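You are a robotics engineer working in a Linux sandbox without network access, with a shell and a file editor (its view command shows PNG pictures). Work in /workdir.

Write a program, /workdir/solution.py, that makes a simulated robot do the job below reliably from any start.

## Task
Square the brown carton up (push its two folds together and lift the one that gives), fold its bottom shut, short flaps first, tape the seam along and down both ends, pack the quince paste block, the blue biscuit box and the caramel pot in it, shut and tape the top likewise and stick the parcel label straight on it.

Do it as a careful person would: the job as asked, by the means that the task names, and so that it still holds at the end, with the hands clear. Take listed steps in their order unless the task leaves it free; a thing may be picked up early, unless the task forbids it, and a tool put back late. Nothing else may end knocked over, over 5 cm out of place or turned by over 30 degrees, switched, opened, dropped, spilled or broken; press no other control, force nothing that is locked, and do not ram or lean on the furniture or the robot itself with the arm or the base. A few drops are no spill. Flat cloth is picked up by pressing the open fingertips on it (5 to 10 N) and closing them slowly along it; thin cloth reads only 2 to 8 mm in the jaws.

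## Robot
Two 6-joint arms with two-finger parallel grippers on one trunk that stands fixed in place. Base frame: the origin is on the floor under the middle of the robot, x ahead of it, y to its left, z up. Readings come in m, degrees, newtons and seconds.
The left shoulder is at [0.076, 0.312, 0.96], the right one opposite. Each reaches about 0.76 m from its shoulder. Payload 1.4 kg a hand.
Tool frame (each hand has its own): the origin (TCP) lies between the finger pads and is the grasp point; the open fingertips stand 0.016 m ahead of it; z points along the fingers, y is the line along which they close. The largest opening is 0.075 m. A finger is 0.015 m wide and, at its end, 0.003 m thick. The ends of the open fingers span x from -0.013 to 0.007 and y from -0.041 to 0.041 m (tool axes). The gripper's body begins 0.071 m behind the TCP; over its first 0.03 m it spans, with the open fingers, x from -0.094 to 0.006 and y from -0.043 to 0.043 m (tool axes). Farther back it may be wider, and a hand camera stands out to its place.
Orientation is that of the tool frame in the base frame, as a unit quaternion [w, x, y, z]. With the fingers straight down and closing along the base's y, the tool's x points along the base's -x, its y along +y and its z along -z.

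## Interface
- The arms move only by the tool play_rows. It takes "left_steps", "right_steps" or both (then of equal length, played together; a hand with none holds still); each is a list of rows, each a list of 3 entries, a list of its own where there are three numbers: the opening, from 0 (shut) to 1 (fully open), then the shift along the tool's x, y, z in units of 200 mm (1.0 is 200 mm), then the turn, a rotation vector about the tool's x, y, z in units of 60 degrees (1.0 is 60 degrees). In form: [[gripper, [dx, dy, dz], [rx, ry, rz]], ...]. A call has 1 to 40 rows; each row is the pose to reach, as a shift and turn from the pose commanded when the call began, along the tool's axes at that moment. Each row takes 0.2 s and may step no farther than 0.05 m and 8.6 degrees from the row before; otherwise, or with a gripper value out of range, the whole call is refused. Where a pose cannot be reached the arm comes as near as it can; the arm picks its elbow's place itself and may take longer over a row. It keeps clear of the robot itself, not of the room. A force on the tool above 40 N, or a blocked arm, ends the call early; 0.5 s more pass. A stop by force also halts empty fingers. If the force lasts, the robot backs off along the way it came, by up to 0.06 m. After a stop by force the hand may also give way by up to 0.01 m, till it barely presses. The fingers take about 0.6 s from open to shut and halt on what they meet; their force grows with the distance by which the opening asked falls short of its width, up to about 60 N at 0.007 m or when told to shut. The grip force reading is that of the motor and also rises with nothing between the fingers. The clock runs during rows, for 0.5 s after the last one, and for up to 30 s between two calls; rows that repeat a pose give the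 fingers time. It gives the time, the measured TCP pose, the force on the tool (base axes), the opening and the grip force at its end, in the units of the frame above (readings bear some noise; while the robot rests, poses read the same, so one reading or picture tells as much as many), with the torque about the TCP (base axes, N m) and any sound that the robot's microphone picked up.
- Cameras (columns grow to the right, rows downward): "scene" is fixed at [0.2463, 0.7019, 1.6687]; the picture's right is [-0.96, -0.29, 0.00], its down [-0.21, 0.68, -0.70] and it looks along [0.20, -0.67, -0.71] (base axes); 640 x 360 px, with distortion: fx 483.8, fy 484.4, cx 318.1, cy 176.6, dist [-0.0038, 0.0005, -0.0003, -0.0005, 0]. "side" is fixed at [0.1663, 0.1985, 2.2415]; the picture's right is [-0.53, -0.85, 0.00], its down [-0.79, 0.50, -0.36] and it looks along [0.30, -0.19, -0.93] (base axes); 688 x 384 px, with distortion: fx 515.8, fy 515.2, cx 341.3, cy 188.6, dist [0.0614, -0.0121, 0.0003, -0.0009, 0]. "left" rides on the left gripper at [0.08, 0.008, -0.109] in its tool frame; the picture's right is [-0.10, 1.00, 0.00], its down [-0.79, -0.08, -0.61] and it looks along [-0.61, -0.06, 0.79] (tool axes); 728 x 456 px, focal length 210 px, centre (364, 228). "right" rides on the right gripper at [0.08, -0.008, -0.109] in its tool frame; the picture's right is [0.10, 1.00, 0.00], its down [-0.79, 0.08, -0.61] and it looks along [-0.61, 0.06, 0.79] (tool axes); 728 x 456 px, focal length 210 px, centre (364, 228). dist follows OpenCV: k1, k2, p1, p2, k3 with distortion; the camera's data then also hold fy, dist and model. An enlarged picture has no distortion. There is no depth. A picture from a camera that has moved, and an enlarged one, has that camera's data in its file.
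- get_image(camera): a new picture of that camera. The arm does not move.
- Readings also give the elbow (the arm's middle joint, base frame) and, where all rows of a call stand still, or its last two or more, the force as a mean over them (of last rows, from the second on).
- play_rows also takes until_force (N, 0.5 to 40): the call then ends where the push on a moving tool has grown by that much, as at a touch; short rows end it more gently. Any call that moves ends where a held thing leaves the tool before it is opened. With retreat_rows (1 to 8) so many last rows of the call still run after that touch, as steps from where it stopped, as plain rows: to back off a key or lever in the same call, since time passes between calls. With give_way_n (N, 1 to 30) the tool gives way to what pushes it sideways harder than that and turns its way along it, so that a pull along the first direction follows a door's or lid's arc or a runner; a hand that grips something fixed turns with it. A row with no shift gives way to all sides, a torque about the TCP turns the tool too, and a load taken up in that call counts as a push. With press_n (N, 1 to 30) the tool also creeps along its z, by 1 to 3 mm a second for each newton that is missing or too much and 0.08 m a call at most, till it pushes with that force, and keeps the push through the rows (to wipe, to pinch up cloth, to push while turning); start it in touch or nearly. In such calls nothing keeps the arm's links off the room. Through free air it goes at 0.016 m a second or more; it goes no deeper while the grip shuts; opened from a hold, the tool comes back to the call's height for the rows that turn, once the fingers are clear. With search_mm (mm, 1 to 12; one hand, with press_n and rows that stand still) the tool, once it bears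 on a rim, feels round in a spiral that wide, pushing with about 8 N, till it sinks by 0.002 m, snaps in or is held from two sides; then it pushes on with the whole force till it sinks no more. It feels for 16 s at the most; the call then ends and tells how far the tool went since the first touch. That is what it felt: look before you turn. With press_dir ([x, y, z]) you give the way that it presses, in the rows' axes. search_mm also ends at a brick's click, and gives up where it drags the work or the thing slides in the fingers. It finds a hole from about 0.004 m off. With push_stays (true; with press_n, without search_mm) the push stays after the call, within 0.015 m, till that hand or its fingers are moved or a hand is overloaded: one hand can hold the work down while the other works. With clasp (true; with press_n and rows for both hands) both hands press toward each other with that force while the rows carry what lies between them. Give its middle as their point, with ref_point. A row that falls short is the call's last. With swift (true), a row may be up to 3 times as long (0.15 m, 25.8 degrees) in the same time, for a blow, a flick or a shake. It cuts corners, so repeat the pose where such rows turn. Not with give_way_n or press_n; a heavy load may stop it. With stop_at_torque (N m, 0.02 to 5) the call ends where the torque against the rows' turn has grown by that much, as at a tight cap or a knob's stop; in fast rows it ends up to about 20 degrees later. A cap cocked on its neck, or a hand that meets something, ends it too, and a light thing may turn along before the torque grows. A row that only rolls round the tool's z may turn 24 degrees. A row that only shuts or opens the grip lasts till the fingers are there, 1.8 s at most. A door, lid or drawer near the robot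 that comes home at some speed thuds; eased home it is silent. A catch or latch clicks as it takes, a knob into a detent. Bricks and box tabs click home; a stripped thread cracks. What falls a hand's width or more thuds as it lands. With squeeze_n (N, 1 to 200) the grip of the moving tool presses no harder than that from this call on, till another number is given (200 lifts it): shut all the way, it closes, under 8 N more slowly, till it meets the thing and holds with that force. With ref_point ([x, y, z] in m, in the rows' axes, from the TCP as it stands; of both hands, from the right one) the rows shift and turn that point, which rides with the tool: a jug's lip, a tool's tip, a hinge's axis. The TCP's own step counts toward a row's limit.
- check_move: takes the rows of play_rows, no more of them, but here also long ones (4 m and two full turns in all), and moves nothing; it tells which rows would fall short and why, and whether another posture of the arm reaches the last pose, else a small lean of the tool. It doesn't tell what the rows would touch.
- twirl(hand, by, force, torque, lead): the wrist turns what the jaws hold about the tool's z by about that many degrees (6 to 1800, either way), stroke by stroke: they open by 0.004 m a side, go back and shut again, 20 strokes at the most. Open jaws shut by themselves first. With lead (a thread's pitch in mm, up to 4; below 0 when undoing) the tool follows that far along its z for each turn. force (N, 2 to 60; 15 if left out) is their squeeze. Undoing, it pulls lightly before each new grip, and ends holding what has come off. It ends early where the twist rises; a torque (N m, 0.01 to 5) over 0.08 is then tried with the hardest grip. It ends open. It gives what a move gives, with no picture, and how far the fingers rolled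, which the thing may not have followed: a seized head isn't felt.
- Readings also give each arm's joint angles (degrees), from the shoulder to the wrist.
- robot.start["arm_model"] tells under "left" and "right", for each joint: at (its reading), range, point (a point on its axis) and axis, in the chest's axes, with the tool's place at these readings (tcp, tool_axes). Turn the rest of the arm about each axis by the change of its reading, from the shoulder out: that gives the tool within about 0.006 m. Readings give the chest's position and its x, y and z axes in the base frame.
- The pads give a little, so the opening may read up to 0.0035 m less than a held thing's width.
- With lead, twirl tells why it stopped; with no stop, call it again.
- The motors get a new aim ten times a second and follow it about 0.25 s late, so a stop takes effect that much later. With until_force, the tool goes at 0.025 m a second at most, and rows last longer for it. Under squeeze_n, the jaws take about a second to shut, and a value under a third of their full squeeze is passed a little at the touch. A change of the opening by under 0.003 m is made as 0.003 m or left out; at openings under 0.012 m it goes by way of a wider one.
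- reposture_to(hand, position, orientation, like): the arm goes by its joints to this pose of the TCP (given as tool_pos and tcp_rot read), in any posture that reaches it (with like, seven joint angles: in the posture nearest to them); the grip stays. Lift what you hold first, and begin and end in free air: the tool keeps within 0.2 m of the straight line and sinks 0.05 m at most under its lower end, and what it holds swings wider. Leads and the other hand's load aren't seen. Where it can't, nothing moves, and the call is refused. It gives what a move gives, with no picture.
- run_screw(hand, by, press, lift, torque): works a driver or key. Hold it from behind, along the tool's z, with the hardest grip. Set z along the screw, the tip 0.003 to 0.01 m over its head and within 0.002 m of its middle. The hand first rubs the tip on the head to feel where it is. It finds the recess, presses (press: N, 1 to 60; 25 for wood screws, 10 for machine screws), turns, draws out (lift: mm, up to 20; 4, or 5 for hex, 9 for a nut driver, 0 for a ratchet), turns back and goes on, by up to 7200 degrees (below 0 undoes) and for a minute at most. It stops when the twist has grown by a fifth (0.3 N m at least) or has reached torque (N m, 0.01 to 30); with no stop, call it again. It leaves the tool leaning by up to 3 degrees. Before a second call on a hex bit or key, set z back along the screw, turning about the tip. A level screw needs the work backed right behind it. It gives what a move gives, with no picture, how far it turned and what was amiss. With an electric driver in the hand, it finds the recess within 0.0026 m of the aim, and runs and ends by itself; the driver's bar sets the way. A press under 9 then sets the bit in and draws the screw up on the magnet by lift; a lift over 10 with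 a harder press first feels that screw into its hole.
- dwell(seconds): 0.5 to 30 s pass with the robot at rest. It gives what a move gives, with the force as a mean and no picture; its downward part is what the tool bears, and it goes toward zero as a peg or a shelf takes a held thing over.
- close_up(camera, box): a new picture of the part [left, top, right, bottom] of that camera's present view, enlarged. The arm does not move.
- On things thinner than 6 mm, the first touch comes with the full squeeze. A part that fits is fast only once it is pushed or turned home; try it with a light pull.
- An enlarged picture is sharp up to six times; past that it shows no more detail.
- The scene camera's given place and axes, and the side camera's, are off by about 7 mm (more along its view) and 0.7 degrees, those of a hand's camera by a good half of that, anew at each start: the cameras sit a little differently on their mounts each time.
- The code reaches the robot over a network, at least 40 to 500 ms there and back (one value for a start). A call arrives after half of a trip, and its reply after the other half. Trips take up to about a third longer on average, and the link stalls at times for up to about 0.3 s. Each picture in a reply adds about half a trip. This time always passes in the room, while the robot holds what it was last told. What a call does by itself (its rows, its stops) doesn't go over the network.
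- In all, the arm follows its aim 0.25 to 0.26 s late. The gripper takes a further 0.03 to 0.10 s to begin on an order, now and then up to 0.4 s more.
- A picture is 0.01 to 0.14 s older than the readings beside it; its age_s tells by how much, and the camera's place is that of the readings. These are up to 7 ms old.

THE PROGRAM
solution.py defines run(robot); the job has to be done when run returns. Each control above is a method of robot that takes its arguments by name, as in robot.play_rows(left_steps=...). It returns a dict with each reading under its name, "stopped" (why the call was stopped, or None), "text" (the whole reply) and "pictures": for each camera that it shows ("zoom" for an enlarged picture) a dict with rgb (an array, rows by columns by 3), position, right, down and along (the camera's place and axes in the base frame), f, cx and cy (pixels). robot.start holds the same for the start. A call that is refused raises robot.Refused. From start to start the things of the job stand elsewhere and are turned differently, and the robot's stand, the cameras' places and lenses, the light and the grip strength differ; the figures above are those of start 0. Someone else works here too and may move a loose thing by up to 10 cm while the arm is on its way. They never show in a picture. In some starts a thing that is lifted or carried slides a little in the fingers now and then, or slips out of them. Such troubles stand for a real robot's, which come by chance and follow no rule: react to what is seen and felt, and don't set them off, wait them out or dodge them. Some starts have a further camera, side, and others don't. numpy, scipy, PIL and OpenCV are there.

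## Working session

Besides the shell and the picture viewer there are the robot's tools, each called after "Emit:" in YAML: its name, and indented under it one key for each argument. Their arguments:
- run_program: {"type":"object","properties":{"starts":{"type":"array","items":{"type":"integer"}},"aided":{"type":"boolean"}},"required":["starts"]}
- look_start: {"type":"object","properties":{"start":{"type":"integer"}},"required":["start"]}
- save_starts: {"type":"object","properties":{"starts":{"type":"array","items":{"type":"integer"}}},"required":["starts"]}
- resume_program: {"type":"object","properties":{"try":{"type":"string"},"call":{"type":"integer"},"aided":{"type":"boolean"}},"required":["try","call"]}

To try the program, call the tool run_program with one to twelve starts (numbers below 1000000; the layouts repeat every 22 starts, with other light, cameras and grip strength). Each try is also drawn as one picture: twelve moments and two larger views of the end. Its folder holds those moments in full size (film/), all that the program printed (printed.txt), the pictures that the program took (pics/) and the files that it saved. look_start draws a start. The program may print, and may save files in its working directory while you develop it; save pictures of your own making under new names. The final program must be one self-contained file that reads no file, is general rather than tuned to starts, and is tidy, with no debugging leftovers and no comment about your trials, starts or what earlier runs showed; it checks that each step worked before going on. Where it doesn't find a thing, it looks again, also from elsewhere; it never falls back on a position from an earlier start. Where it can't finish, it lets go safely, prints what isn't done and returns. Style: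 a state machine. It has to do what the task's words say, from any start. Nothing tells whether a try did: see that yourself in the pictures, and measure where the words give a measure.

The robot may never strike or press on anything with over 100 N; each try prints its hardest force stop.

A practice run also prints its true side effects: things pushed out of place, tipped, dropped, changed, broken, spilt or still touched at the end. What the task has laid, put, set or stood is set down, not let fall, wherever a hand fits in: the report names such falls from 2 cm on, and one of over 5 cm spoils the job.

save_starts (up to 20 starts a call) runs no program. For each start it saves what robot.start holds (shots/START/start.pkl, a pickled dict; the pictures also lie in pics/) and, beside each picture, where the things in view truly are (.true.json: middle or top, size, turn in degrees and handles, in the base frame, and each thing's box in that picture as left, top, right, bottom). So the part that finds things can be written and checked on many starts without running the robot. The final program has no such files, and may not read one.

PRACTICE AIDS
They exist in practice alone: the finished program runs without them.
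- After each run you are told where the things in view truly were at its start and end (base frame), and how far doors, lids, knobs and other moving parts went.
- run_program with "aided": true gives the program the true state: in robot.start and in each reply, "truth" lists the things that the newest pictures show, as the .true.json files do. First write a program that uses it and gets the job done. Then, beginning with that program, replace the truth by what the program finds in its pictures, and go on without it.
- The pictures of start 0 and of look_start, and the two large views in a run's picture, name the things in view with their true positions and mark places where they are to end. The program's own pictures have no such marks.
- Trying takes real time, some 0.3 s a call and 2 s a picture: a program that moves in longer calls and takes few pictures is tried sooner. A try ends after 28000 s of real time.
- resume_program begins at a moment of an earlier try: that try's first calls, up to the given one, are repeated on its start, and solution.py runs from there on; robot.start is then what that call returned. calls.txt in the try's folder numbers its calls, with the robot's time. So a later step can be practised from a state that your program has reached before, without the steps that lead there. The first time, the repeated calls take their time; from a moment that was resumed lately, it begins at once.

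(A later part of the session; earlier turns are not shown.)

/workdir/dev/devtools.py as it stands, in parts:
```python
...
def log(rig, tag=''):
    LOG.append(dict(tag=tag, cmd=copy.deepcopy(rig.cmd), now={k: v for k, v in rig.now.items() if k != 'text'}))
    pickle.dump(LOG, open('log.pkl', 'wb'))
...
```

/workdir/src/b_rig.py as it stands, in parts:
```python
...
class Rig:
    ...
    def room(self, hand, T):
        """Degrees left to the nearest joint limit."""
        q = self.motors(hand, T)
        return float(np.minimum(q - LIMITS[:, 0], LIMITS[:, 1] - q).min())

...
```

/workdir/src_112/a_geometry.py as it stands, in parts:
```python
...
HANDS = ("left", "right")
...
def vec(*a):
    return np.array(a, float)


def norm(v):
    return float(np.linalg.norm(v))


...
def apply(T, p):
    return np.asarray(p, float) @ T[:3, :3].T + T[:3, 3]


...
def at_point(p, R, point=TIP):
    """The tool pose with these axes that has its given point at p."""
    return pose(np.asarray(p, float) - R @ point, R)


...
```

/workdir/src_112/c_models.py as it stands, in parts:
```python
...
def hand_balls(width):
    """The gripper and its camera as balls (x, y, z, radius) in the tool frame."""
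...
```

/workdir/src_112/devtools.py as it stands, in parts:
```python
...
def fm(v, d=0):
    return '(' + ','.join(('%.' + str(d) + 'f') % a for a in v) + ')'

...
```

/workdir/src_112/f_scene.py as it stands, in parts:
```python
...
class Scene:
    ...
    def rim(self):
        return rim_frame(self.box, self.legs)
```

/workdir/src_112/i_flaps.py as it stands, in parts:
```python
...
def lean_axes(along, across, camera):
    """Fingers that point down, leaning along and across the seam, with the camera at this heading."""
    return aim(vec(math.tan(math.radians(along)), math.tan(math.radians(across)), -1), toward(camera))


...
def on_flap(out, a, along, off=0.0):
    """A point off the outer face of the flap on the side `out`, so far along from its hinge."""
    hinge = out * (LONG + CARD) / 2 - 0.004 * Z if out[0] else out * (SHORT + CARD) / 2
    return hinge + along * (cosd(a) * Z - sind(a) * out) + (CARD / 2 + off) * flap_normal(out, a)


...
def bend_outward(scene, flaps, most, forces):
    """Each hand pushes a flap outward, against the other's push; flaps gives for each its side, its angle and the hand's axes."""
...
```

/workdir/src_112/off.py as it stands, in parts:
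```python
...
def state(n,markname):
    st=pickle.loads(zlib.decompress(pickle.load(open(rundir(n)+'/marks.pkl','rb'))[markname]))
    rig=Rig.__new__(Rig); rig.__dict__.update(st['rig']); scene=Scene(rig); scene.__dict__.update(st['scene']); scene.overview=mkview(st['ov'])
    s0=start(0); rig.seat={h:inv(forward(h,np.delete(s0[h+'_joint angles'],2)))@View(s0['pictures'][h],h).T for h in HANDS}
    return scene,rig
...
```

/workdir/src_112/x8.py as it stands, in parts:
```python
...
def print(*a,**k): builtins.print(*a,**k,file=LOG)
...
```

```bash
cd /workdir/src; cat c_models.py; grep -n "spread351" -A14 /workdir/runs/112_start64/log.txt | cut -c1-260; sed -n '350,356p' /workdir/runs/112_start64/calls.txt | cut -c1-300
```

```text
# ================================================================ the things

TABLE = 0.74
OTHER, TOP, CARDBOARD, WHITE, DARK, RED, BLUE, AMBER, UNSEEN = range(9)   # colours; TOP is the table's


def on_table(x):
    return placed(x[0], x[1], TABLE, x[2])


def prism(outline, low, high):
    return np.array([(x, y, z) for z in (low, high) for x, y in outline])


def oblong(length, width, x=0.0, y=0.0):
    return [(x + a * length / 2, y + b * width / 2) for a, b in ((1, 1), (-1, 1), (-1, -1), (1, -1))]


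def disc(radius, x=0.0, y=0.0):
    return [(x + radius * cosd(a), y + radius * sind(a)) for a in range(0, 360, 18)]


class Kind:
    """What a thing looks like: convex bodies over its place on the table, its colours, the one that tells it, and its white face."""

    def __init__(self, bodies, colours, telling, period, face=None, around=(TOP,)):
        self.bodies, self.colours, self.telling, self.period, self.face, self.around = bodies, colours, telling, period, face, around
        self.size = np.ptp(np.concatenate(bodies), axis=0)

    def at(self, T):
        parts = [([apply(T, body) for body in self.bodies], self.colours, self.around)]
        if self.face is not None:
            parts.append(([apply(T, self.face)], (WHITE,), (OTHER, CARDBOARD, RED, BLUE, AMBER)))
        return parts


QUINCE, BISCUITS, POT, GUN, LABEL, FLAT = "quince paste block", "biscuit box", "caramel pot", "tape gun", "label", "flat carton"
GOODS = (QUINCE, BISCUITS, POT)
ON_SIDE = {name: name + " on its side" for name in (QUINCE, BISCUITS)}
KINDS = {
    QUINCE: Kind([prism(oblong(0.099, 0.051), 0.001, 0.035)], (RED, WHITE, CARDBOARD), RED, 180, prism(oblong(0.072, 0.039), 0.0355, 0.036)),
    BISCUITS: Kind([prism(oblong(0.110, 0.050), 0, 0.042)], (BLUE, WHITE), BLUE, 180, prism(oblong(0.110, 0.050), 0.0415, 0.042)),
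    POT: Kind([prism(disc(0.0262), 0, 0.048)], (WHITE, AMBER, CARDBOARD, RED, OTHER), WHITE, 10, prism(disc(0.0266), 0.0375, 0.048)),
    GUN: Kind([prism(oblong(0.125, 0.022, -0.091, -0.017), 0.014, 0.044), prism(disc(0.055, 0.0325, 0.0075), 0.004, 0.054)], (RED, AMBER), RED, 360),
    LABEL: Kind([prism(oblong(0.114, 0.076), 0.0748, 0.075)], (WHITE,), WHITE, 180, around=(TOP, DARK)),
    ON_SIDE[QUINCE]: Kind([prism(oblong(0.099, 0.035), 0.001, 0.051)], (RED, WHITE, CARDBOARD), RED, 180),
    ON_SIDE[BISCUITS]: Kind([prism(oblong(0.110, 0.042), 0, 0.050)], (BLUE, WHITE), BLUE, 180),
}

# The carton's frame lies in the middle of the squared tube: x from bottom to top, y from the right wall
# to the left one, z from the front wall, which lies on the table at first, to the back wall.

LONG, SHORT, HIGH, CARD = 0.21, 0.14, 0.101, 0.0035
FLAP, SLOT = 0.071, 0.004
WALLS = ("front", "left", "back", "right")
FLAPS = [(wall, end) for end in ("bottom", "top") for wall in WALLS]
BOX_CORNERS = np.array(list(itertools.product((-0.5, 0.5), repeat=3)))


def wall_frame(wall, square=90.0):
    """Middle of a wall's inner face, its direction round the tube, its outward normal and its length."""
    up, foot = vec(0, -cosd(square), sind(square)), vec(0, 0, -SHORT / 2)
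    if wall in ("front", "back"):
        return (foot, Y, -Z, LONG) if wall == "front" else (foot + SHORT * up, Y, Z, LONG)
    s = 1 if wall == "left" else -1
    return foot + s * LONG / 2 * Y + SHORT / 2 * up, up, s * vec(0, sind(square), cosd(square)), SHORT


def flap_frame(wall, end, angle, square=90.0):
    """Middle of a flap's hinge, the hinge's direction, the way to its edge, its outer normal and its width."""
    middle, along, out, length = wall_frame(wall, square)
    axis = X if end == "top" else -X
    hinge = middle + out * CARD / 2 + axis * (HIGH / 2 - (0 if length == LONG else 0.004))
    c, s = cosd(angle), sind(angle)
    return hinge, along, c * axis - s * out, c * out + s * axis, length - 2 * SLOT


def panels(T, square, flaps):
    """The corners of the four walls and the eight flaps."""
    boards = []
    for wall in WALLS:
        middle, along, out, length = wall_frame(wall, square)
        boards.append(middle + out * CARD / 2 + BOX_CORNERS @ [length * along, (HIGH - (0 if length == LONG else 0.008)) * X, CARD * out])
    for wall, end in FLAPS:
        hinge, along, way, normal, width = flap_frame(wall, end, flaps.get((wall, end), 0.0), square)
        boards.append(hinge + way * FLAP / 2 + BOX_CORNERS @ [width * along, FLAP * way, CARD * normal])
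    return list(apply(T, np.array(boards)))


FLAT_TO_TUBE = pose((0, SHORT / 2, SHORT / 2 + CARD))
KINDS[FLAT] = Kind(panels(FLAT_TO_TUBE, 2.0, {}), (CARDBOARD,), CARDBOARD, 180)


def lying(x):
    """The boards of the tube that lies at (x, y, yaw) with its corner at an angle."""
    return panels(on_table(x) @ FLAT_TO_TUBE, x[3], {})


def rim_frame(x, legs):
    """The middle of the standing carton's rim, with x along the seam; with legs it stands on open flaps."""
    return placed(x[0], x[1], TABLE + HIGH + (FLAP if legs else CARD / 2), x[2])


def standing(x, legs):
    """The boards of the carton that stands at (x, y, heading), then its corner's angle and its four upper flaps'."""
    tube = pose((cosd(x[3]) * SHORT / 2, 0, -HIGH / 2), np.column_stack([Z, X, Y]))
    flaps = {(wall, "top"): angle for wall, angle in zip(WALLS, x[4:])}
    flaps.update({(wall, "bottom"): 0.0 if legs else 90.0 for wall in WALLS})
    return panels(rim_frame(x, legs) @ tube, x[3], flaps)


# The gun's own frame lies in the middle of the roller: x from the handle to the roller, y toward the blade.

ROLLER = 0.012
GUN_ON_TABLE = pose((0.1415, -0.0505, 0.029))
GUN_GRIP = pose((-0.2, 0.0335, 0), aim(rot(Y, -28) @ -Z, -X))
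HANDLE_END = np.array([vec(-0.274, 0.0325, 0) + np.multiply(corner, vec(0.0185, 0.006, 0.013) + 0.0054 * unit(way))
                       for corner in itertools.product((-1, 1), repeat=3) for way in itertools.product((0, 1), repeat=3) if any(way)])
ROLL_RIM = np.array([(-0.109 - 0.055 * cosd(a), 0.058 + 0.055 * sind(a), -0.0215) for a in np.linspace(25, 50, 9)])


def gun_at(x, z, rise):
    """The gun upright over the seam, in the rim frame; its handle rises from the way to the near end."""
    handle = sind(rise) * Z - cosd(rise) * X
    return pose((x, 0, z), np.column_stack([-handle, cross(Y, handle), -Y]))



# ---- clearances


def hand_balls(width):
    """The gripper and its camera as balls (x, y, z, radius) in the tool frame."""
    balls = []
    for z in (0.013, 0.005, -0.006, -0.02, -0.038, -0.06):
        depth = (TIP[2] - z) / 0.087
        r = 0.002 + 0.009 * depth
        for x in np.linspace(0.006 - r, r - 0.011 - 0.081 * depth, 2 + int(4 * depth)):
            balls += [(x, s * (width / 2 + r), z, r) for s in (-1, 1)]
    balls += [(x, y, -0.087, 0.017) for x in np.linspace(-0.08, -0.008, 4) for y in (-0.03, 0, 0.03)]
    balls += [(x, 0, -0.12, 0.007) for x in np.linspace(0, 0.06, 5)]
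    return np.array(balls + [(-0.044, 0, -0.125, 0.034), (-0.044, 0, -0.166, 0.04), (0.08, 0, -0.112, 0.016)])


OPEN_HAND, SHUT_HAND = hand_balls(0.075), hand_balls(0.0)
CARTON_BALLS = vec(*[(x, y, z, 0.004) for x in np.linspace(-LONG / 2, LONG / 2, 13) for y in np.linspace(-SHORT / 2, SHORT / 2, 9)
                     for z in (-0.028, -0.098) if abs(x) == LONG / 2 or abs(y) == SHORT / 2])


def block(T, middle, size):
    """An obstacle: the map into its own frame and its half sizes."""
    return inv(T @ pose(middle)), vec(*size) / 2


TABLE_TOP = block(np.eye(4), (0, 0, TABLE - 0.1), (3, 3, 0.2))
ROBOT_BODY = block(np.eye(4), (0, 0, 0.44), (0.33, 1.2, 0.88))


def clearance(T, balls, blocks):
    """The least gap between the balls of a thing at T and the blocks."""
    gaps = [1.0]
    for into, half in blocks:
        d = np.abs(apply(into @ T, balls[:, :3])) - half
        gaps.append((np.linalg.norm(np.maximum(d, 0), axis=1) + np.minimum(d.max(1), 0) - balls[:, 3]).min())
    return min(gaps)
71:MARK spread351 t612
72-   [352 play_rows] stopped in row 12 (right hand): the force on the tool passed its limit at 40 N (the readings are from after the stop)
73-
74-   at trouble L p(467,32,1010) e(0,0,-0) 0.0d F(1,0,0) o30.2 | R p(381,-21,1011) e(-0,-0,0) 0.0d F(-0,-0,-1) o0.0
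75- T: sq89.2 bb=90 fb=90 lb=90 lt=-38 rt=-38 p(425,8,792) x(0.00,-0.00,1.00) y(-0.01,-1.00,-0.00)
76-spread: stopped in row 12 (right hand): the force on the tool passed its limit at 40 N (the readings are from after the stop); the commanded pose is now the measured one
77-   box (425,9,89,89,0,-38,-1,-38) e (-2,-4,-0,-1,2,-1,3,-0)  a0.94
78-   goods c(-62,-3,-72)y86 t0 b(28,1,-75)y1 t3 q(21,0,-37)y-0 t3
79-MARK first_flaps366 t636
80-   confirm (-1,1,0) 0.93
81-   shorts (3,-9)
82-   box (424,10,90,89,50,87,-1,86) e (-2,-5,-0,-1,0,-4,1,0)  a0.95
83-   goods c(-62,-3,-72)y85 t0 b(27,1,-75)y0 t3 q(20,-0,-37)y-1 t3
84-MARK second_flap389 t686
85-   spot (0.49,-0.18,-10.00) 10.0
350 612.7 s get_image
351 613.0 s get_image
352 616.3 s play_rows
353 616.5 s get_image
354 618.4 s dwell
355 619.4 s reposture_to
356 621.5 s play_rows
```

```bash
cd /workdir/src; cat > /tmp/a.py <<'E'
exec(open('/workdir/src/off.py').read())
def gap(A,wa,B,wb):
    a,b=hand_balls(wa),hand_balls(wb); pa,pb=apply(A,a[:,:3]),apply(B,b[:,:3])
    d=np.linalg.norm(pa[:,None]-pb[None],axis=2)-a[:,3][:,None]-b[:,3][None]
    i,j=np.unravel_index(d.argmin(),d.shape); return d.min(),a[i,:3],b[j,:3]
class Done(Exception): pass
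def probe(run,mk,f,verbose=False):
    scene,rig=state(run,mk); rig.astray=set(); out=[]
    def play(paths,widths=None,*a,**k):
        n=max(map(len,paths.values()))
        for i in range(n):
            T={h:(paths[h][min(i,len(paths[h])-1)] if h in paths else rig.cmd[h]) for h in HANDS}
            g=gap(T['left'],0.05,T['right'],0.0); out.append(g[0])
            if verbose: print(i+1,*[fm(1000*T[h][:3,3]) for h in HANDS],'%.0f'%(1000*g[0]),fm(1000*g[1]),fm(1000*g[2]))
        raise Done()
    rig.play=play
    try: f(scene)
    except Done: pass
    return min(out),out[-1]
print(probe('112:64','spread351',spread_long_flaps,True))
for d in sorted(glob.glob('/workdir/runs/112_*')):
    r='112:'+d.split('start')[1]
    for m in pickle.load(open(d+'/marks.pkl','rb')):
        for k,f in (('spread',spread_long_flaps),('flare',flare_short_flaps),('first_flaps',fold_first_flaps)):
            if m.startswith(k): print(r,m,fm(1000*vec(*probe(r,m,f))),end=' | ')
    print()
E
python3 /tmp/a.py
```

```text
1 (351,256,1071) (338,-318,1092) 508 (-72,-35,-60) (-80,30,-87)
2 (371,239,1074) (358,-292,1087) 463 (-72,-35,-60) (-80,30,-87)
3 (390,219,1074) (376,-262,1081) 413 (-72,-35,-60) (-80,30,-87)
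4 (408,197,1072) (390,-228,1073) 357 (-72,-35,-60) (-80,30,-87)
5 (424,172,1068) (400,-191,1064) 298 (-72,-35,-60) (-80,30,-87)
6 (439,144,1060) (405,-153,1054) 237 (-72,-35,-60) (-80,30,-87)
7 (451,114,1051) (405,-115,1044) 174 (-72,-35,-60) (-72,10,-60)
8 (459,83,1039) (401,-77,1032) 111 (-72,-35,-60) (-72,10,-60)
9 (464,49,1024) (392,-41,1020) 48 (-72,-35,-60) (-72,-10,-60)
10 (465,15,1007) (380,-5,1008) -2 (-80,-30,-87) (-80,-30,-87)
11 (466,14,987) (380,-5,988) -3 (-80,-30,-87) (-80,-30,-87)
12 (465,15,967) (380,-5,968) -2 (-80,-30,-87) (-80,-30,-87)
(np.float64(-0.002615559951047182), np.float64(-0.002313577763805079))
112:45 first_flaps104 (261,261) | 112:45 flare257 (125,126) | 112:45 spread338 (-3,0) | 112:45 first_flaps350 (312,312) | 
112:47 first_flaps146 (257,257) | 112:47 flare304 (127,128) | 112:47 spread388 (1,1) | 112:47 first_flaps400 (312,312) | 
112:49 first_flaps169 (257,257) | 112:49 flare348 (126,126) | 112:49 spread449 (-3,-3) | 112:49 first_flaps462 (311,311) | 
112:50 first_flaps121 (257,257) | 112:50 flare269 (129,129) | 112:50 spread392 (1,1) | 112:50 first_flaps404 (312,312) | 
112:54 first_flaps132 (259,259) | 112:54 flare293 (126,127) | 112:54 spread375 (2,2) | 112:54 first_flaps387 (310,310) | 
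112:55 first_flaps144 (258,258) | 112:55 flare293 (130,130) | 112:55 spread371 (0,0) | 112:55 first_flaps383 (313,313) | 
112:60 first_flaps167 (263,264) | 112:60 flare333 (123,124) | 112:60 spread416 (-1,-0) | 112:60 first_flaps428 (313,313) | 
112:63 first_flaps102 (262,262) | 112:63 flare256 (124,125) | 112:63 spread331 (-2,-2) | 112:63 first_flaps343 (311,311) | 
112:64 first_flaps120 (260,260) | 112:64 flare276 (131,131) | 112:64 spread351 (-3,-2) | 112:64 first_flaps366 (313,313) | 
112:74 first_flaps225 (256,257) | 112:74 flare401 (127,128) | 112:74 spread481 (0,0) | 112:74 first_flaps495 (308,308) | 
112:90 first_flaps141 (263,263) | 112:90 flare291 (126,127) | 112:90 spread387 (0,1) | 112:90 first_flaps399 (311,311) | 
112:97 first_flaps140 (258,258) | 112:97 flare332 (127,128) | 112:97 spread434 (2,2) | 112:97 first_flaps448 (308,308) | 
```

```bash
cd /workdir/src; cat > /tmp/b.py <<'E'
exec(open('/tmp/a.py').read().split("print(probe(")[0])
for r,m in (('112:64','spread351'),('112:54','spread375'),('112:49','spread449')):
  for across in (0,5,8,12):
    def f(scene):
        lean = np.interp(scene.box[4] + scene.box[6], (6, 16), (42, 50))
        fl={"left": (-Y, scene.box[4], lean_axes(-lean, across, 0)), "right": (Y, scene.box[6], lean_axes(lean, -across, 180))}
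        W=scene.rim()
        print('  room',fm(scene.box),*['%.0f'%scene.rig.room(h,W@at_point(on_flap(o,a,0.054,-0.009),R)) for h,(o,a0,R) in fl.items() for a in (a0,-25)],end=' ')
        bend_outward(scene, fl, 25, (2, 3, 4))
    print(across,fm(1000*vec(*probe(r,m,f))))
E
python3 /tmp/b.py; grep -h -A2 "MARK spread" /workdir/runs/11[0-2]_*/log.txt | grep box | cut -c1-70 | head -30
```

```text
  room (0,0,89,89,2,-36,2,-38) 39 31 54 55 0 (-3,-2)
  room (0,0,89,89,2,-36,2,-38) 30 17 58 57 5 (18,18)
  room (0,0,89,89,2,-36,2,-38) 24 3 60 54 8 (30,31)
  room (0,0,89,89,2,-36,2,-38) 14 -20 56 51 12 (41,45)
  room (0,0,90,90,-1,-34,-1,-36) 40 35 55 56 0 (2,2)
  room (0,0,90,90,-1,-34,-1,-36) 31 23 59 56 5 (23,23)
  room (0,0,90,90,-1,-34,-1,-36) 26 12 59 54 8 (35,35)
  room (0,0,90,90,-1,-34,-1,-36) 17 -16 56 51 12 (50,50)
  room (0,0,89,89,1,-36,5,-39) 32 23 58 60 0 (-3,-3)
  room (0,0,89,89,1,-36,5,-39) 22 11 62 57 5 (16,16)
  room (0,0,89,89,1,-36,5,-39) 16 -1 60 55 8 (29,29)
  room (0,0,89,89,1,-36,5,-39) 7 -22 57 52 12 (41,41)
   box (421,-0,89,90,-2,-36,-6,-38) e (-1,8,-0,-1,-1,-0,2,0)  a0.94
   box (429,9,90,90,-2,-36,-4,-38) e (-1,-1,-0,0,1,-4,-0,3)  a0.92
   box (420,9,89,90,-2,-36,-6,-38) e (1,5,0,-0,1,2,4,-0)  a0.97
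   box (424,6,90,90,-2,-36,-5,-38) e (-1,5,0,-0,1,-0,1,-1)  a0.96
   box (420,11,90,90,-2,-36,-3,-37) e (4,1,-0,0,-1,1,1,1)  a0.95
   box (421,4,90,89,-2,-37,-5,-38) e (1,-1,-0,-1,1,-1,0,-1)  a0.95
   box (427,11,89,89,-2,-35,-6,-40) e (-1,-1,-0,0,2,-1,2,-0)  a0.90
   box (428,7,89,90,-2,-35,-4,-39) e (-3,3,1,-0,1,1,1,-0)  a0.96
   box (473,5,90,90,-2,-36,-6,-34) e (-1,2,-0,-0,1,-0,4,4)  a0.97
   box (428,10,89,90,-2,-35,-5,-37) e (-5,-2,0,-0,2,-1,0,0)  a0.94
   box (475,11,90,90,-2,-34,-6,-37) e (-7,1,0,-1,1,4,-1,0)  a0.95
```

```bash
cd /workdir/src; cat j_tape.py l_label.py
```

```text
# ================================================================ taping

RIDING = ROLLER + CARD / 2
GUN_BALLS = vec((0, 0, 0, 0.03), (-0.014, 0.02, 0, 0.028), (-0.109, 0.058, 0, 0.06))


def over_seam(x, y, z, toward_heading, pitch):
    return at_point((x, y, z), aim(toward(toward_heading, pitch), -Z), STRAIGHT_EDGE)


def taping_spot(scene):
    """Where both hands can work on the carton, clear of the feeder and well on the table.

    Only at one distance and bearing from its shoulder can the right arm lead the gun from the far wall to the near one."""
    rig, blocks = scene.rig, scene.obstacles(GUN)
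    distance, bearing = (0.39, -28) if scene.legs else (0.442, -26)

    def spot(azimuth, nearer):
        return vec(*(arm_base("right") + rig.shift["right"] + (distance - nearer) * toward(azimuth))[:2], azimuth + bearing)

    def merit(x):
        W = rim_frame(x, scene.legs)
        left = rig.comfort("left", W @ on_left_flap(90), W @ over_seam(-0.055, 0, 0, -12, 50))
        gap = min(clearance(W @ gun_at(0.14, -0.045, 80), GUN_BALLS, blocks),
                  clearance(rig.order("right", W @ flap_pinch(42), -8 * Z), SHUT_HAND, [ROBOT_BODY]) - 0.012,
                  *(clearance(T, CARTON_BALLS, blocks) for T in slide_way(scene, x)))
        bars_label = not scene.legs and not label_grasp(scene, x)
        return min(10, 9 + left / 3, 200 * (scene.support(x) - 0.075), 400 * gap - 3) - abs(x[1] + 0.18) - 5 * bars_label
    x = spot(*max(itertools.product(range(0, 37, 2), (0, 0.01, 0.02)), key=lambda way: merit(spot(*way)) - 90 * way[1]))
    print('   spot', fm(x, 2), '%.1f' % merit(x))
    return x


class Gun:
    """The tape gun in the right hand; moves put its roller at (x, z) over the seam, with the handle at a rise."""

    def __init__(self, scene):
        self.scene, self.rig = scene, scene.rig
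        self.mending = min(scene.box[[4, 6]]) > 70      # some tape is on already, and the roller makes no sound on that
        self.grip, self.bias, self.W = GUN_GRIP, np.zeros(3), scene.rim()

    def within_reach(self, place):
        """This place or, if the arm can't take the gun there with the proper grip, one nearer to the shoulder."""
        way = toward(heading(arm_base("right") - place))
        places = [place + distance * way for distance in np.arange(0, 0.25, 0.01)]
        return next((x for x in places if self.rig.comfort("right", on_table(x) @ GUN_ON_TABLE @ GUN_GRIP) > (-21 if x is places[0] else 0)), place)

    def grasp(self, goal=None):
        """Takes the handle as nearly with the proper grip as the arm can where the gun lies, or else at its goal."""
        def choose(place):
            S = on_table(place if goal is None else goal)
            return on_table(place), inv(S) @ self.rig.eased("right", S @ GUN_ON_TABLE @ GUN_GRIP)
        return take(self.scene, "right", GUN, choose, 0.022, 200)[1]

    def leave(self, place, G):
        """Lowers or slides the gun to a place, lets go of it and sees how it lies."""
        rig, scene, P = self.rig, self.scene, on_table(place) @ G
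        rig.move("right", shifted(P, -0.002 * Z), step=0.008)
        rig.jaws(right=0.055)
        rig.move("right", shifted(P, 0.05 * Z), rig.eased("right", shifted(P, 0.16 * Z)), step=0.02)
        scene.places[GUN] = place
        if not scene.see(GUN, [rig.look("right")]):
            scene.seek(GUN)

    def fetch(self):
        rig, scene = self.rig, self.scene
        G, place = self.grasp(), scene.places[GUN]
        if scene.gun_home is None:
            scene.gun_home = place
        if not near(self.within_reach(place), place, 0.005, 1):
            self.leave(self.within_reach(place), G)
            self.grasp()
        scene.put_back["right"] = self.put_back
        rig.load["right"] = (4.5 * Z, apply(inv(GUN_GRIP), (-0.115, 0.05, 0)))
        rig.move("right", *[rig.order("right", shifted(rig.tool("right"), up * Z)) for up in (0.03, 0.1, 0.2)], step=0.02, carrying=True)
        self.follow()

    def follow(self, *axes):
        """Sees how the gun has slid and swung in the jaws and, along the given axes, where the shut carton stands."""
        view, T = self.rig.look("right"), self.rig.tool("right") @ inv(GUN_GRIP)
        slid, votes = fit([view], lambda x: [([apply(T, HANDLE_END + x)], (RED,), (OTHER, TOP, WHITE, CARDBOARD, BLUE))],
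                          np.zeros(3), (0.015, 0.003, 0.015), (50, 30, 15, 8, 4, 3))
        rim, beyond = (view.project(apply(T, ROLL_RIM + (slid[0], 0, z))) for z in (0, -0.001))
        scale = np.linalg.norm(beyond - rim, axis=1)
        roll = -0.001 * edge_near(view, rim, (beyond - rim) / scale[:, None], 18, (AMBER,), (OTHER, TOP, WHITE, CARDBOARD))[0] / scale
        roller = 1.8 * (np.nanmedian(roll) if np.isfinite(roll).sum() > 4 else 0) - 0.95 * slid[2]
        swing = math.degrees((roller - slid[2]) / HANDLE_END[:, 0].mean())
        print(' slid', fm(1000 * slid, 1), np.isfinite(roll).sum(), '%.1f a%.0f' % (1000 * roller, swing), votes, end='')
        if agreement(votes[0]) < 0.4:
            raise Trouble("the gun has slipped")
        self.grip = inv(pose((slid[0], 0, roller), rot(Y, swing))) @ GUN_GRIP
        if abs(swing) > 15:
            raise Trouble("the gun has swung in the jaws")
        if axes:
            self.sight(view, sum(axes))

    def sight(self, view, axes):
        boards = apply(inv(self.scene.rim()), standing(self.scene.box, self.scene.legs))
        x, votes = fit([view], lambda x: [(list(apply(self.W @ pose(x[:3], spin(x[3:])), boards)), (CARDBOARD,), (TOP, WHITE))],
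                       np.zeros(6), (0.015, 0.015, 0.008, 1.5, 1.5, 4), (20, 12, 6, 3, 3))
        off = apply(pose(x[:3], spin(x[3:])), self.roller()) - self.roller()
        print(' box', fm(1000 * off), votes, end='')
        if norm(off) > 0.03:
            raise Trouble("the carton has moved")
        self.W = self.W @ pose(off * axes)

    def order(self, x, z, rise, push=(0, 0), aside=0.0):
        T, roller = self.W @ shifted(gun_at(x, z, rise), self.bias + aside * Y) @ self.grip, inv(self.grip)[:3, 3]
        return self.rig.order("right", T, self.W[:3, :3] @ vec(push[0], 0, push[1]), roller, 1.5)

    def roller(self):
        return (inv(self.W) @ self.rig.tool("right") @ inv(self.grip))[:3, 3]

    def to(self, x, z, rise, push=(0, 0), tries=1, step=0.006, **others):
        """Moves the roller and learns from where it gets to; along a push, the carton decides where that is."""
        for _ in range(tries):
            self.rig.go({"right": self.order(x, z, rise, push), **others}, step=step, turn=3, carrying=True)
            off = vec(x, 0, z) - self.roller()
            if off[::2] @ np.sign(push) < -0.014:
                raise Trouble("the carton gives way under the roller")
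            off *= (not push[0], 1, not push[1])
            print(' %.0f,%.0f' % (1000 * x, 1000 * z) + fm(1000 * self.roller()) + str(self.rig.heard.count('rip')), end='')
            self.bias = np.clip(self.bias + 0.7 * off, -0.035, 0.035)
            if np.abs(off).max() < 0.004:
                break

    def tape_wall(self, x, heights, rise, forces, **others):
        """Presses ever harder on an end wall till the tape is heard to rip off its roll, then rolls it on through the heights."""
        before, inward = self.rig.heard.count("rip"), vec(-np.sign(x), 0)
        for force in forces:
            self.to(x, heights[0], rise, force * inward, **others)
            if self.rig.heard.count("rip") > before or self.mending and force >= 4:
                break
        else:
            raise Trouble("the tape doesn't stick")
        for more in (1.5, 2.5):
            for z in heights:
                self.to(x, z, rise, np.clip(force + more, 4, forces[-1]) * inward, tries=3)
            if self.mending or self.rig.heard.count("rip") > before + 2:
                break

    def put_back(self):
        rig, scene, home = self.rig, self.scene, self.scene.gun_home
        place, G = self.within_reach(home), GUN_ON_TABLE @ self.grip
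        rig.travel(carrying=True, right=rig.order("right", shifted(on_table(place) @ G, 0.16 * Z)))
        rig.move("right", rig.order("right", shifted(on_table(place) @ G, 0.02 * Z)), step=0.02, carrying=True)
        rig.load["right"] = scene.put_back["right"] = None
        self.leave(place, G)
        if not near(place, home, 0.005, 1):
            self.leave(home, self.grasp(home))
        if near(scene.places[GUN], home, 0.025, 15):
            scene.gun_home = None


def hold_seam(scene, force):
    """Presses both long flaps shut with a left fingertip on either side of the seam."""
    rig, W = scene.rig, scene.rim()

    def holding(z, down, ahead=0.0):
        return rig.order("left", W @ over_seam(-0.055, 0, z, -12, 50), ahead * W[:3, 0] - down * Z, STRAIGHT_EDGE)
    arrive(scene, {"left": 0.066}, left=holding(0.05, 0))
    rig.go(*[{"left": holding(z, down), "width": {"left": width}} for z, down, width in
             ((0.034, 0, 0.06), (0.03, 6, 0.052), (0.022, 12, 0.044), (0.012, 16, 0.036), (0.002, force, 0.03))], step=0.008, turn=4)
    print('   hold', fm(1000 * apply(inv(W) @ rig.tool('left'), STRAIGHT_EDGE)))
    return lambda ahead, z=0.002, down=force: holding(z, down, ahead)


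def lay_tape(scene, gun, holding):
    """Rolls the tape up the far wall, along the seam and down the near wall, and cuts it."""
    rig, W, end = scene.rig, scene.rim(), LONG / 2 + CARD + ROLLER
    gun.W, rig.heard = W, []

    def anchor(z, down=0.0, x=0.0, y=0.058, back=0.0):
        return rig.order("left", W @ over_seam(x, y, z, -55, 32), -down * Z - back * W[:3, 0], STRAIGHT_EDGE)

    def roll_top(*places):
        for x in places:
            gun.to(x, RIDING, np.interp(x, (-0.09, 0.02, 0.045, 0.08), (45, 71, 82, 76)), (0, -11))
    rig.move("right", gun.order(0.15, 0.03, 64), gun.order(0.14, -0.04, 80), step=0.02)
    gun.follow(X, Y, Z)
    gun.to(0.13, -0.044, 80, tries=3)
    gun.tape_wall(end, (-0.044, -0.03, -0.014), 80, (4, 6, 8), left=holding(6))
    gun.W = gun.W @ pose((gun.roller()[0] - end) / 2 * X)
    gun.to(end, -0.012, 80, (-1, 0), step=0.012, left=holding(0))
    gun.to(0.124, 0.022, 78, tries=2)
    gun.to(0.097, 0.022, 76, tries=3)
    roll_top(0.095, 0.08, 0.06, 0.045)
    rig.move("left", holding(0, down=2), holding(0, 0.03, 0), anchor(0.04, x=-0.08, y=0.09), step=0.015)
    rig.move("left", anchor(0.03), anchor(0.002), anchor(0.002, 16), width=0, step=0.015)
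    gun.follow(Y)
    roll_top(0.02, -0.01, -0.04, -0.07, -0.089)
    gun.W = shifted(gun.W, np.clip(gun.roller()[2] - RIDING, -0.008, 0.008) * Z)
    gun.bias = vec(-0.003, gun.bias[1] / 2, -0.006)
    gun.to(-0.1, 0.02, 45, step=0.012)
    gun.follow(Y)
    gun.to(-0.129, 0.018, 45)
    gun.to(-0.126, -0.032, 44, tries=2)
    gun.tape_wall(-end, (-0.032, -0.016, -0.035, -0.05), 44, (0.8, 2.5, 4, 5.5, 7), left=anchor(0.002, 18, back=3))
    rig.heard = []
    for rise in (52, 58, 64, 70):
        gun.to(-end, -0.05, rise, (4.5, 0))
        if "snap" in rig.heard:
            break
    rig.go({"right": gun.order(-0.15, -0.04, 55), "left": anchor(0.002)}, {"right": gun.order(-0.14, 0.03, 45), "left": anchor(0.03)},
           {"left": anchor(0.06, x=-0.05, y=0.14)}, step=0.02)
    rig.move("right", gun.order(0, 0.04, 45, aside=-0.15))


def tape_seam(scene):
    """Fetches the gun, tapes the seam while the left hand holds it shut, and puts the gun back."""
    gun = Gun(scene)
    gun.fetch()
    scene.rig.travel(carrying=True, right=gun.order(0.12, 0.03, 50, aside=-0.15))
    gun.follow()
    holding = hold_seam(scene, 14 if gun.mending else 23)
    scene.box[4:] = SHUT
    lay_tape(scene, gun, holding)
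    print()
    gun.put_back()


def taped(scene, views):
    """Whether the pictures show tape all along the seam and down the near end."""
    W, near = scene.rim(), -LONG / 2 - CARD
    places = [(x, CARD / 2) for x in np.linspace(-0.092, 0.092, 10)] + [(near, z) for z in (-0.012, -0.028)]
    shares = []
    for x, z in places:
        patch = apply(W, [[(x, y, z) for y in np.linspace(-0.012, 0.012, 7)]])
        facing = [view for view in views if z > 0 or apply(inv(W), view.T[:3, 3])[0] < near - 0.06]
        shares.append(max((np.mean(colour_at(view, view.project(patch)) == AMBER) for view in facing), default=0))
    print('   taped', fm(shares, 1))
    return min(shares) > 0.5


# ================================================================ the label
# In the label's own frame, whose x runs from the end that overhangs the feeder to the other.

LABEL_ON_TOP = pose((0, 0.025, CARD / 2))
PINCHING_HAND = hand_balls(0.035)


def label_pinch(hand, swing, pitch):
    """The hand with one finger over the label's end and one under it; the more it is swung aside, the nearer to a corner."""
    tip = (-0.041 - 0.006 * abs(sind(swing)), -0.02 * sind(swing), 0)
    return at_point(tip, rot(Y, pitch) @ aim(toward(swing), side_of(hand) * toward(swing + 90)))


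def on_feeder(scene):
    place = scene.places[LABEL]
    return placed(place[0], place[1], TABLE + 0.075, wrap(place[2], 180))


def label_grasp(scene, spot):
    """How to bring the label to the carton at a spot, as (hand, swing, pitch); the other hand needs the carton on its own side."""
    rig, L, W = scene.rig, on_feeder(scene), rim_frame(spot, False)
    hand, carton = HANDS[int(spot[1] > 0)], block(W, (0, 0, -HIGH / 2), (LONG + 2 * CARD, SHORT + 2 * CARD, HIGH + CARD))
    ways = []
    for swing, pitch in itertools.product(side_of(hand) * np.arange(-80, 17, 8), (10, 20)):
        taking, laying = L @ label_pinch(hand, swing, pitch), shifted(W @ LABEL_ON_TOP @ label_pinch(hand, swing, 15), 0.012 * Z)
        room = min(rig.room(hand, taking), rig.room(hand, laying))
        gap = min(clearance(taking @ pose(-back * Z), PINCHING_HAND, [carton, TABLE_TOP]) for back in (0, 0.02, 0.04))
        if room > 1 and gap > 0.01:
            ways.append((min(room, 12) + 500 * min(gap, 0.025) - abs(swing) / 10 - pitch / 5, hand, swing, pitch))
    return max(ways)[1:] if ways else None


def labelling_spot(scene):
    """Where the carton leaves room for the hand that takes the label; best where it stands."""
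    spots = [scene.box[:3], vec(0.47, -0.21, -10), vec(0.445, 0.14, 8), vec(0.48, 0.19, 10)]
    return next((spot for spot in spots if label_grasp(scene, spot)), spots[-1])


def on_label(scene, hand, x, y, z, force=0.0):
    """The command that has the fingertips over a point of the label on the carton, from the hand's own side."""
    return scene.rig.order(hand, scene.rim() @ LABEL_ON_TOP @ over_seam(x, y, z, -70 * side_of(hand), 55), -force * Z, STRAIGHT_EDGE)


def stick_label(scene):
    """One hand draws the label off its feeder and lays it on the carton; the other presses it down."""
    rig, W = scene.rig, scene.rim() @ LABEL_ON_TOP
    way = label_grasp(scene, scene.box)
    if way is None:
        raise Trouble("the label is out of reach")
    hand, swing, pitch = way
    other, G = HANDS[hand == "left"], label_pinch(*way)

    def holding(frame, x, z, pitch=pitch):
        return rig.eased(hand, frame @ shifted(label_pinch(hand, swing, pitch), vec(x, 0, z)))

    def pressing(z, force=0.0, aside=0.0):
        return on_label(scene, other, 0.026, aside * side_of(other), z, force)
    before = G @ pose(-0.04 * Z)
    scene.approach(LABEL, hand, 0.035, [rig.eased(hand, shifted(on_feeder(scene) @ before, up * Z)) for up in (0.14, 0.07)])
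    L = on_feeder(scene)
    rig.move(hand, L @ before, step=0.02)
    rig.settle(**{hand: L @ before})
    rig.move(hand, L @ G, step=0.01)
    rig.settle(**{hand: L @ G})
    for _ in range(3):
        rig.jaws(20, **{hand: 0})
        print('   pinch', way, '%.1f' % (1000 * rig.opening(hand)))
        if rig.opening(hand) < 0.0013:
            break
        rig.jaws(**{hand: 0.02})
        L = L @ pose(-0.006 * X)
        rig.move(hand, shifted(rig.cmd[hand], -0.006 * L[:3, 0]))
    else:
        raise Trouble("the feeder's lip is in the jaws")
    rig.move(hand, holding(L, -0.004, 0.012), holding(L, -0.02, 0.045), holding(L, -0.04, 0.135), step=0.012, carrying=True)
    rig.move(hand, holding(W, 0.012, 0.11, 10), holding(W, 0.012, 0.07, 10), carrying=True)
    rig.settle(**{hand: holding(W, 0.012, 0.07, 10)})
    if refine([rig.zoom(scene.overview, L[:3, 3], 0.12)], LABEL, scene.places[LABEL])[1] > 0.6:
        raise Trouble("the label is still on its feeder")
    rig.move(hand, holding(W, 0.008, 0.035, 10), holding(W, 0, 0.012, 15), step=0.006)
    rig.settle(**{hand: holding(W, 0, 0.012, 15)})
    rig.travel({other: 0.03}, **{other: [pressing(0.1), pressing(0.03)]})
    rig.settle(**{other: pressing(0.03)})
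    rig.move(other, pressing(0), pressing(0, 8), step=0.008)
    rig.jaws(**{hand: 0.012})
    rig.move(hand, holding(W, -0.02, 0.012, 15), holding(W, -0.05, 0.018, 15), holding(W, -0.06, 0.1, 15), step=0.008)
    rig.move(other, pressing(0.012), pressing(0.05), pressing(0.13, aside=0.14), step=0.015)
    scene.home(hand)


def smooth_label(scene):
    """Presses the label on all over."""
    rig = scene.rig
    rig.travel({"left": 0.03}, left=[on_label(scene, "left", 0, 0, z) for z in (0.12, 0.04)])
    scene.confirm_carton(["left"])
    rig.move("left", *[on_label(scene, "left", x, y, z, force) for x, y in ((-0.028, 0), (-0.028, 0.022), (0.026, 0.022), (0.026, -0.022), (-0.028, -0.022))
                       for z, force in ((0.014, 0), (0, 8), (0.014, 0))], on_label(scene, "left", 0, 0, 0.08), step=0.01)


def label_on_top(scene, views):
    """Whether the pictures show the label on the carton."""
    W, sheet = scene.rim() @ LABEL_ON_TOP, KINDS[LABEL].bodies[0]
    x, votes = fit(views, lambda x: [([apply(W @ placed(x[0], x[1], -0.075, x[2]), sheet)], (WHITE,), (CARDBOARD, AMBER, OTHER))],
                   np.zeros(3), (0.02, 0.02, 15), (20, 12, 6, 3))
    print('   label', fm(x * (1000, 1000, 1), 1), '%.2f' % agreement(votes[0]))
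    return agreement(votes[0]) > 0.6
```

```bash
cd /workdir/src; cat d_vision.py; python3 - <<'E'
import re,glob,collections
rows=[]
for f in sorted(glob.glob('/workdir/runs/1[01]*_start*/log.txt')):
    for m in re.finditer(r' slid \(([^)]*)\) (\d+) (\S+) a(\S+) \[\(([^\]]*)\)\]',open(f).read()):
        s=[float(x) for x in m.group(1).split(',')]; v=[int(x) for x in re.findall(r'(?<![\w])\d+',m.group(5).replace('int64',''))]
        rows.append((f.split('/')[3],s,int(m.group(2)),float(m.group(3)),m.group(4),v))
print(len(rows))
for r in rows:
    if abs(r[3])>9 or abs(r[1][0])>9: print(*r)
E
```

```text
# ================================================================ seeing


def tones(rgb):
    """How warm, how red and how light each pixel is."""
    log = np.log(cv2.GaussianBlur(rgb.astype(np.float32), (0, 0), 0.7) + 6)
    return np.dstack([log[..., 0] - log[..., 2], log[..., 0] - log[..., 1], log.mean(2)])


def table_tone(rgb):
    """The table is the coldest large thing in most pictures."""
    tone = tones(rgb)[::3, ::3].reshape(-1, 3)
    lit = tone[tone[:, 2] >= min(3.6, np.median(tone[:, 2]))]
    return np.median(lit[lit[:, 0] < np.percentile(lit[:, 0], 4) + 0.12], axis=0)


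def colours_of(rgb, table):
    """Names the colour of each pixel, judged against the table's tone."""
    warm, red, light = np.moveaxis(tones(rgb) - table, 2, 0)
    bare = np.float32((np.abs(warm) < 0.1) & (light > -1.1))[::4, ::4]
    shade = cv2.GaussianBlur(bare * np.float32(light[::4, ::4]), (0, 0), 8) / (cv2.GaussianBlur(bare, (0, 0), 8) + 0.02)
    shade = np.minimum(cv2.resize(shade, light.shape[::-1]), 0)
    colours = np.select(
        [red > 0.5 + 0.28 * warm, (warm > 1.12) & (red < 0.5 * warm), (warm > 0.56) & (red < 0.51 * warm), warm > 0.56,
         warm < -0.2, (warm > 0.12) & (light > 0.08 + 1.2 * shade), warm < 0.12 - 0.17 * np.clip(light, -0.7, 0)],
        [RED, AMBER, CARDBOARD, OTHER, BLUE, WHITE, TOP], DARK).astype(np.uint8)
    colours[light < -1.25] = DARK
    return colours


def colour_at(view, uv):
    uv = np.asarray(uv, np.float32)
    return cv2.remap(view.colours, uv[..., 0], uv[..., 1], cv2.INTER_NEAREST, borderValue=UNSEEN)


def among(found, colours):
    table = np.zeros(UNSEEN + 1, bool)
    table[list(colours)] = True
    return table[found]


def outline(view, T, bodies, spacing=5.0):
    """Points on the bodies' common outline as (corner, corner, share between them), their pixels and outward normals."""
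    corners = np.concatenate(bodies)
    local = apply(inv(T), corners)
    if local[:, 2].min() < 0.015:
        return None
    uv = local[:, :2] / local[:, 2:] * view.f + view.c
    height, width = view.colours.shape
    cover, edges, first = np.zeros((height, width), np.uint8), [], 0
    for body in bodies:
        hull = first + cv2.convexHull(uv[first:first + len(body)].astype(np.float32), returnPoints=False).ravel()
        cv2.fillConvexPoly(cover, np.int32(np.clip(uv[hull], -2e4, 2e4) * 8), 1, shift=3)
        edges.append(np.column_stack([hull, np.roll(hull, -1)]))
        first += len(body)
    edges = np.concatenate(edges)
    run = uv[edges[:, 1]] - uv[edges[:, 0]]
    length = np.linalg.norm(run, axis=1) + 1e-9
    count = np.minimum(np.round(length / spacing), 80).astype(int)
    which = np.repeat(np.arange(len(edges)), count)
    share = (np.arange(len(which)) - np.repeat(np.cumsum(count) - count, count) + 0.5) / count[which]
    a, b = edges[which].T
    points = local[a] + share[:, None] * (local[b] - local[a])
    at, normal = points[:, :2] / points[:, 2:] * view.f + view.c, (run[:, ::-1] * (1, -1) / length[:, None])[which]
    beside = np.int32(np.round(at + 2.5 * normal))
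    free = (beside > 3).all(1) & (beside < (width - 4, height - 4)).all(1)
    free[free] = cover[beside[free, 1], beside[free, 0]] == 0
    return (a[free], b[free], share[free], at[free], normal[free]) if free.any() else None


def edge_near(view, at, normal, radius, inner, outer):
    """How far along each normal the colour changes from inner to outer (nan if it doesn't), and where it speaks against an edge."""
    reach = np.arange(-radius - 3, radius + 4)
    line = (at[:, None] + reach[:, None] * normal[:, None]).astype(np.float32)
    found = colour_at(view, line)
    inside, outside = among(found, inner), among(found, outer)
    tone = cv2.remap(view.rgb, line[..., 0], line[..., 1], cv2.INTER_LINEAR).astype(np.float32)
    change = np.linalg.norm(tone[:, 2:] - tone[:, :-2], axis=2)
    gate = (inside[:, :-6] | inside[:, 1:-5]) & (outside[:, 6:] | outside[:, 5:-1])
    best = np.argmax(gate * change[:, 2:-2] / (1 + np.abs(reach[3:-3]) / radius), axis=1)
    rows = np.arange(len(at))
    before, peak, after = (change[rows, best + k] for k in (1, 2, 3))
    shift = best - radius + np.clip((after - before) / np.maximum(2 * (2 * peak - before - after), 1e-3), -1, 1)
    middle = radius + 3
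    against = (found[:, middle - 3] == TOP) & (found[:, middle + 3] == TOP) | inside[:, middle - 3] & inside[:, middle + 3]
    return np.where(gate[rows, best], shift, np.nan), against


def fit(views, model, start, spread, radii=(12, 6, 3, 3), places=None, likely=None):
    """The parameters that lay the model's outlines on the pictures' edges.

    model(x) lists things as (bodies, own colours, colours around); places(x), if given, the cameras' poses.
    Also returns, for each thing, how many outline points agree with the pictures and how many speak against them."""
    x, spread = np.array(start, float), np.asarray(spread, float)
    places = places or (lambda x: [view.T for view in views])
    f, c = np.array([view.f for view in views]), np.array([view.c for view in views])
    for radius in radii:
        marks, first, things, cameras = [], 0, model(x), places(x)
        votes = np.zeros((len(things), 2))
        for k, (bodies, inner, outer) in enumerate(things):
            for i, view in enumerate(views):
                points = outline(view, cameras[i], bodies)
                if points:
                    a, b, share, at, normal = points
                    shift, against = edge_near(view, at, normal, radius, inner, outer)
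                    agree = np.abs(shift) < 2
                    votes[k] += agree.sum(), (against & ~agree).sum()
                    marks.append(np.column_stack([a + first, b + first, np.full(len(a), i), share, at + shift[:, None] * normal, normal]))
            first += sum(map(len, bodies))
        marks = np.concatenate(marks or [np.zeros((0, 8))])
        marks = marks[~np.isnan(marks[:, 4])]
        if len(marks) < 8:
            break
        a, b, i = marks[:, :3].astype(int).T

        def misfit(x):
            corners, T = np.concatenate([body for thing in model(x) for body in thing[0]]), np.array(places(x))[i]
            local = np.einsum("nji,nj->ni", T[:, :3, :3], corners[a] + marks[:, 3:4] * (corners[b] - corners[a]) - T[:, :3, 3])
            return ((local[:, :2] / local[:, 2:] * f[i] + c[i] - marks[:, 4:6]) * marks[:, 6:]).sum(1)

        off = misfit(x)
        slope = np.column_stack([(misfit(x + 0.01 * spread * e) - off) / 0.01 for e in np.eye(len(x))])
        step, hold = np.zeros(len(x)), 2.0 * radius
        for scale in np.geomspace(radius, radius / 5, 8):
            weight = 1 / (1 + ((off + slope @ step) / scale) ** 2)
            step = np.linalg.solve(slope.T * weight @ slope + hold * np.eye(len(x)), -slope.T @ (weight * off) - hold * (x - (start if likely is None else likely)) / spread)
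        x = x + step * spread
    return x, votes


def contrast(view, bodies):
    """How plainly the picture shows an edge, whatever its colours, along each body's own outline."""
    steps = [np.zeros(10)]
    for points in filter(None, (outline(view, view.T, [body], 3.0) for body in bodies)):
        sides = np.float32([points[3] + s * points[4] for s in (-1.5, 1.5)])
        inner, outer = np.log(cv2.remap(view.rgb, sides[..., 0], sides[..., 1], cv2.INTER_LINEAR) + 12.0)
        steps.append(np.minimum(np.linalg.norm(inner - outer, axis=1), 0.6))
    return float(np.concatenate(steps).mean() / 0.6)


def best_shift(view, bodies, T, shifts, doubt=1.0):
    """The shift in the frame T with which the bodies show most plainly, and that contrast, less a doubt that grows with the shift."""
    score, shift = max((contrast(view, [apply(T, body + shift) for body in bodies]) - doubt * norm(shift), shift) for shift in itertools.product(*shifts))
    return vec(*shift), score


# ---- top views

CELL = 0.004
GRID = np.dstack(np.meshgrid(np.arange(0.2, 1.0, CELL), np.arange(-0.9, 0.62, CELL), indexing="ij"))


def top_view(views, z):
    """For each colour, the share of the views that show it at each cell of a level; hands in the way don't count."""
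    points = np.dstack([GRID, np.full(GRID.shape[:2], z)])
    counts = np.zeros((UNSEEN + 1,) + GRID.shape[:2], np.float32)
    for view in views:
        found = colour_at(view, view.project(points))
        counts += found == np.arange(UNSEEN + 1)[:, None, None]
    return counts / (counts[:UNSEEN].sum(0) - 0.7 * counts[DARK] + 0.3)


def stamp(kind, yaw, grown=0):
    half = int(np.abs(np.concatenate(kind.bodies)[:, :2]).max() * 1.3 / CELL) + 8
    mask = np.zeros((2 * half + 1, 2 * half + 1), np.uint8)
    for body in kind.bodies:
        cv2.fillConvexPoly(mask, cv2.convexHull(np.int32(((body @ rot(Z, yaw).T)[:, 1::-1] / CELL + half) * 8)), 1, shift=3)
    return cv2.dilate(mask, np.ones((2 * grown + 1,) * 2, np.uint8)).astype(np.float32)


def candidates(views, kind, count=3):
    """The likeliest places of a thing on the table, as (x, y, yaw)."""
    high = np.concatenate(kind.bodies)[:, 2].max()
    low, top = top_view(views, TABLE + max(0.008, high - 0.036)), top_view(views, TABLE + high - 0.003)
    own = top[list(kind.colours)].sum(0)
    inside = own + low[kind.telling] + top[WHITE] * (WHITE in kind.colours)
    scores, yaws = [], np.arange(0, kind.period, 10.0) - kind.period // 20 * 10
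    for yaw in yaws:
        core = stamp(kind, yaw)
        ring = stamp(kind, yaw, 5) - stamp(kind, yaw, 2)
        scores.append(cv2.filter2D(inside, -1, core / core.sum()) - 1.5 * cv2.filter2D(own, -1, ring / ring.sum()))
    turn, score, found = np.argmax(scores, axis=0), np.max(scores, axis=0), []
    for _ in range(count):
        cell = np.unravel_index(np.argmax(score), score.shape)
        found.append(vec(*GRID[cell], yaws[turn[cell]]))
        score[np.linalg.norm(GRID - GRID[cell], axis=2) < 0.04] = -9
    return found
0
```

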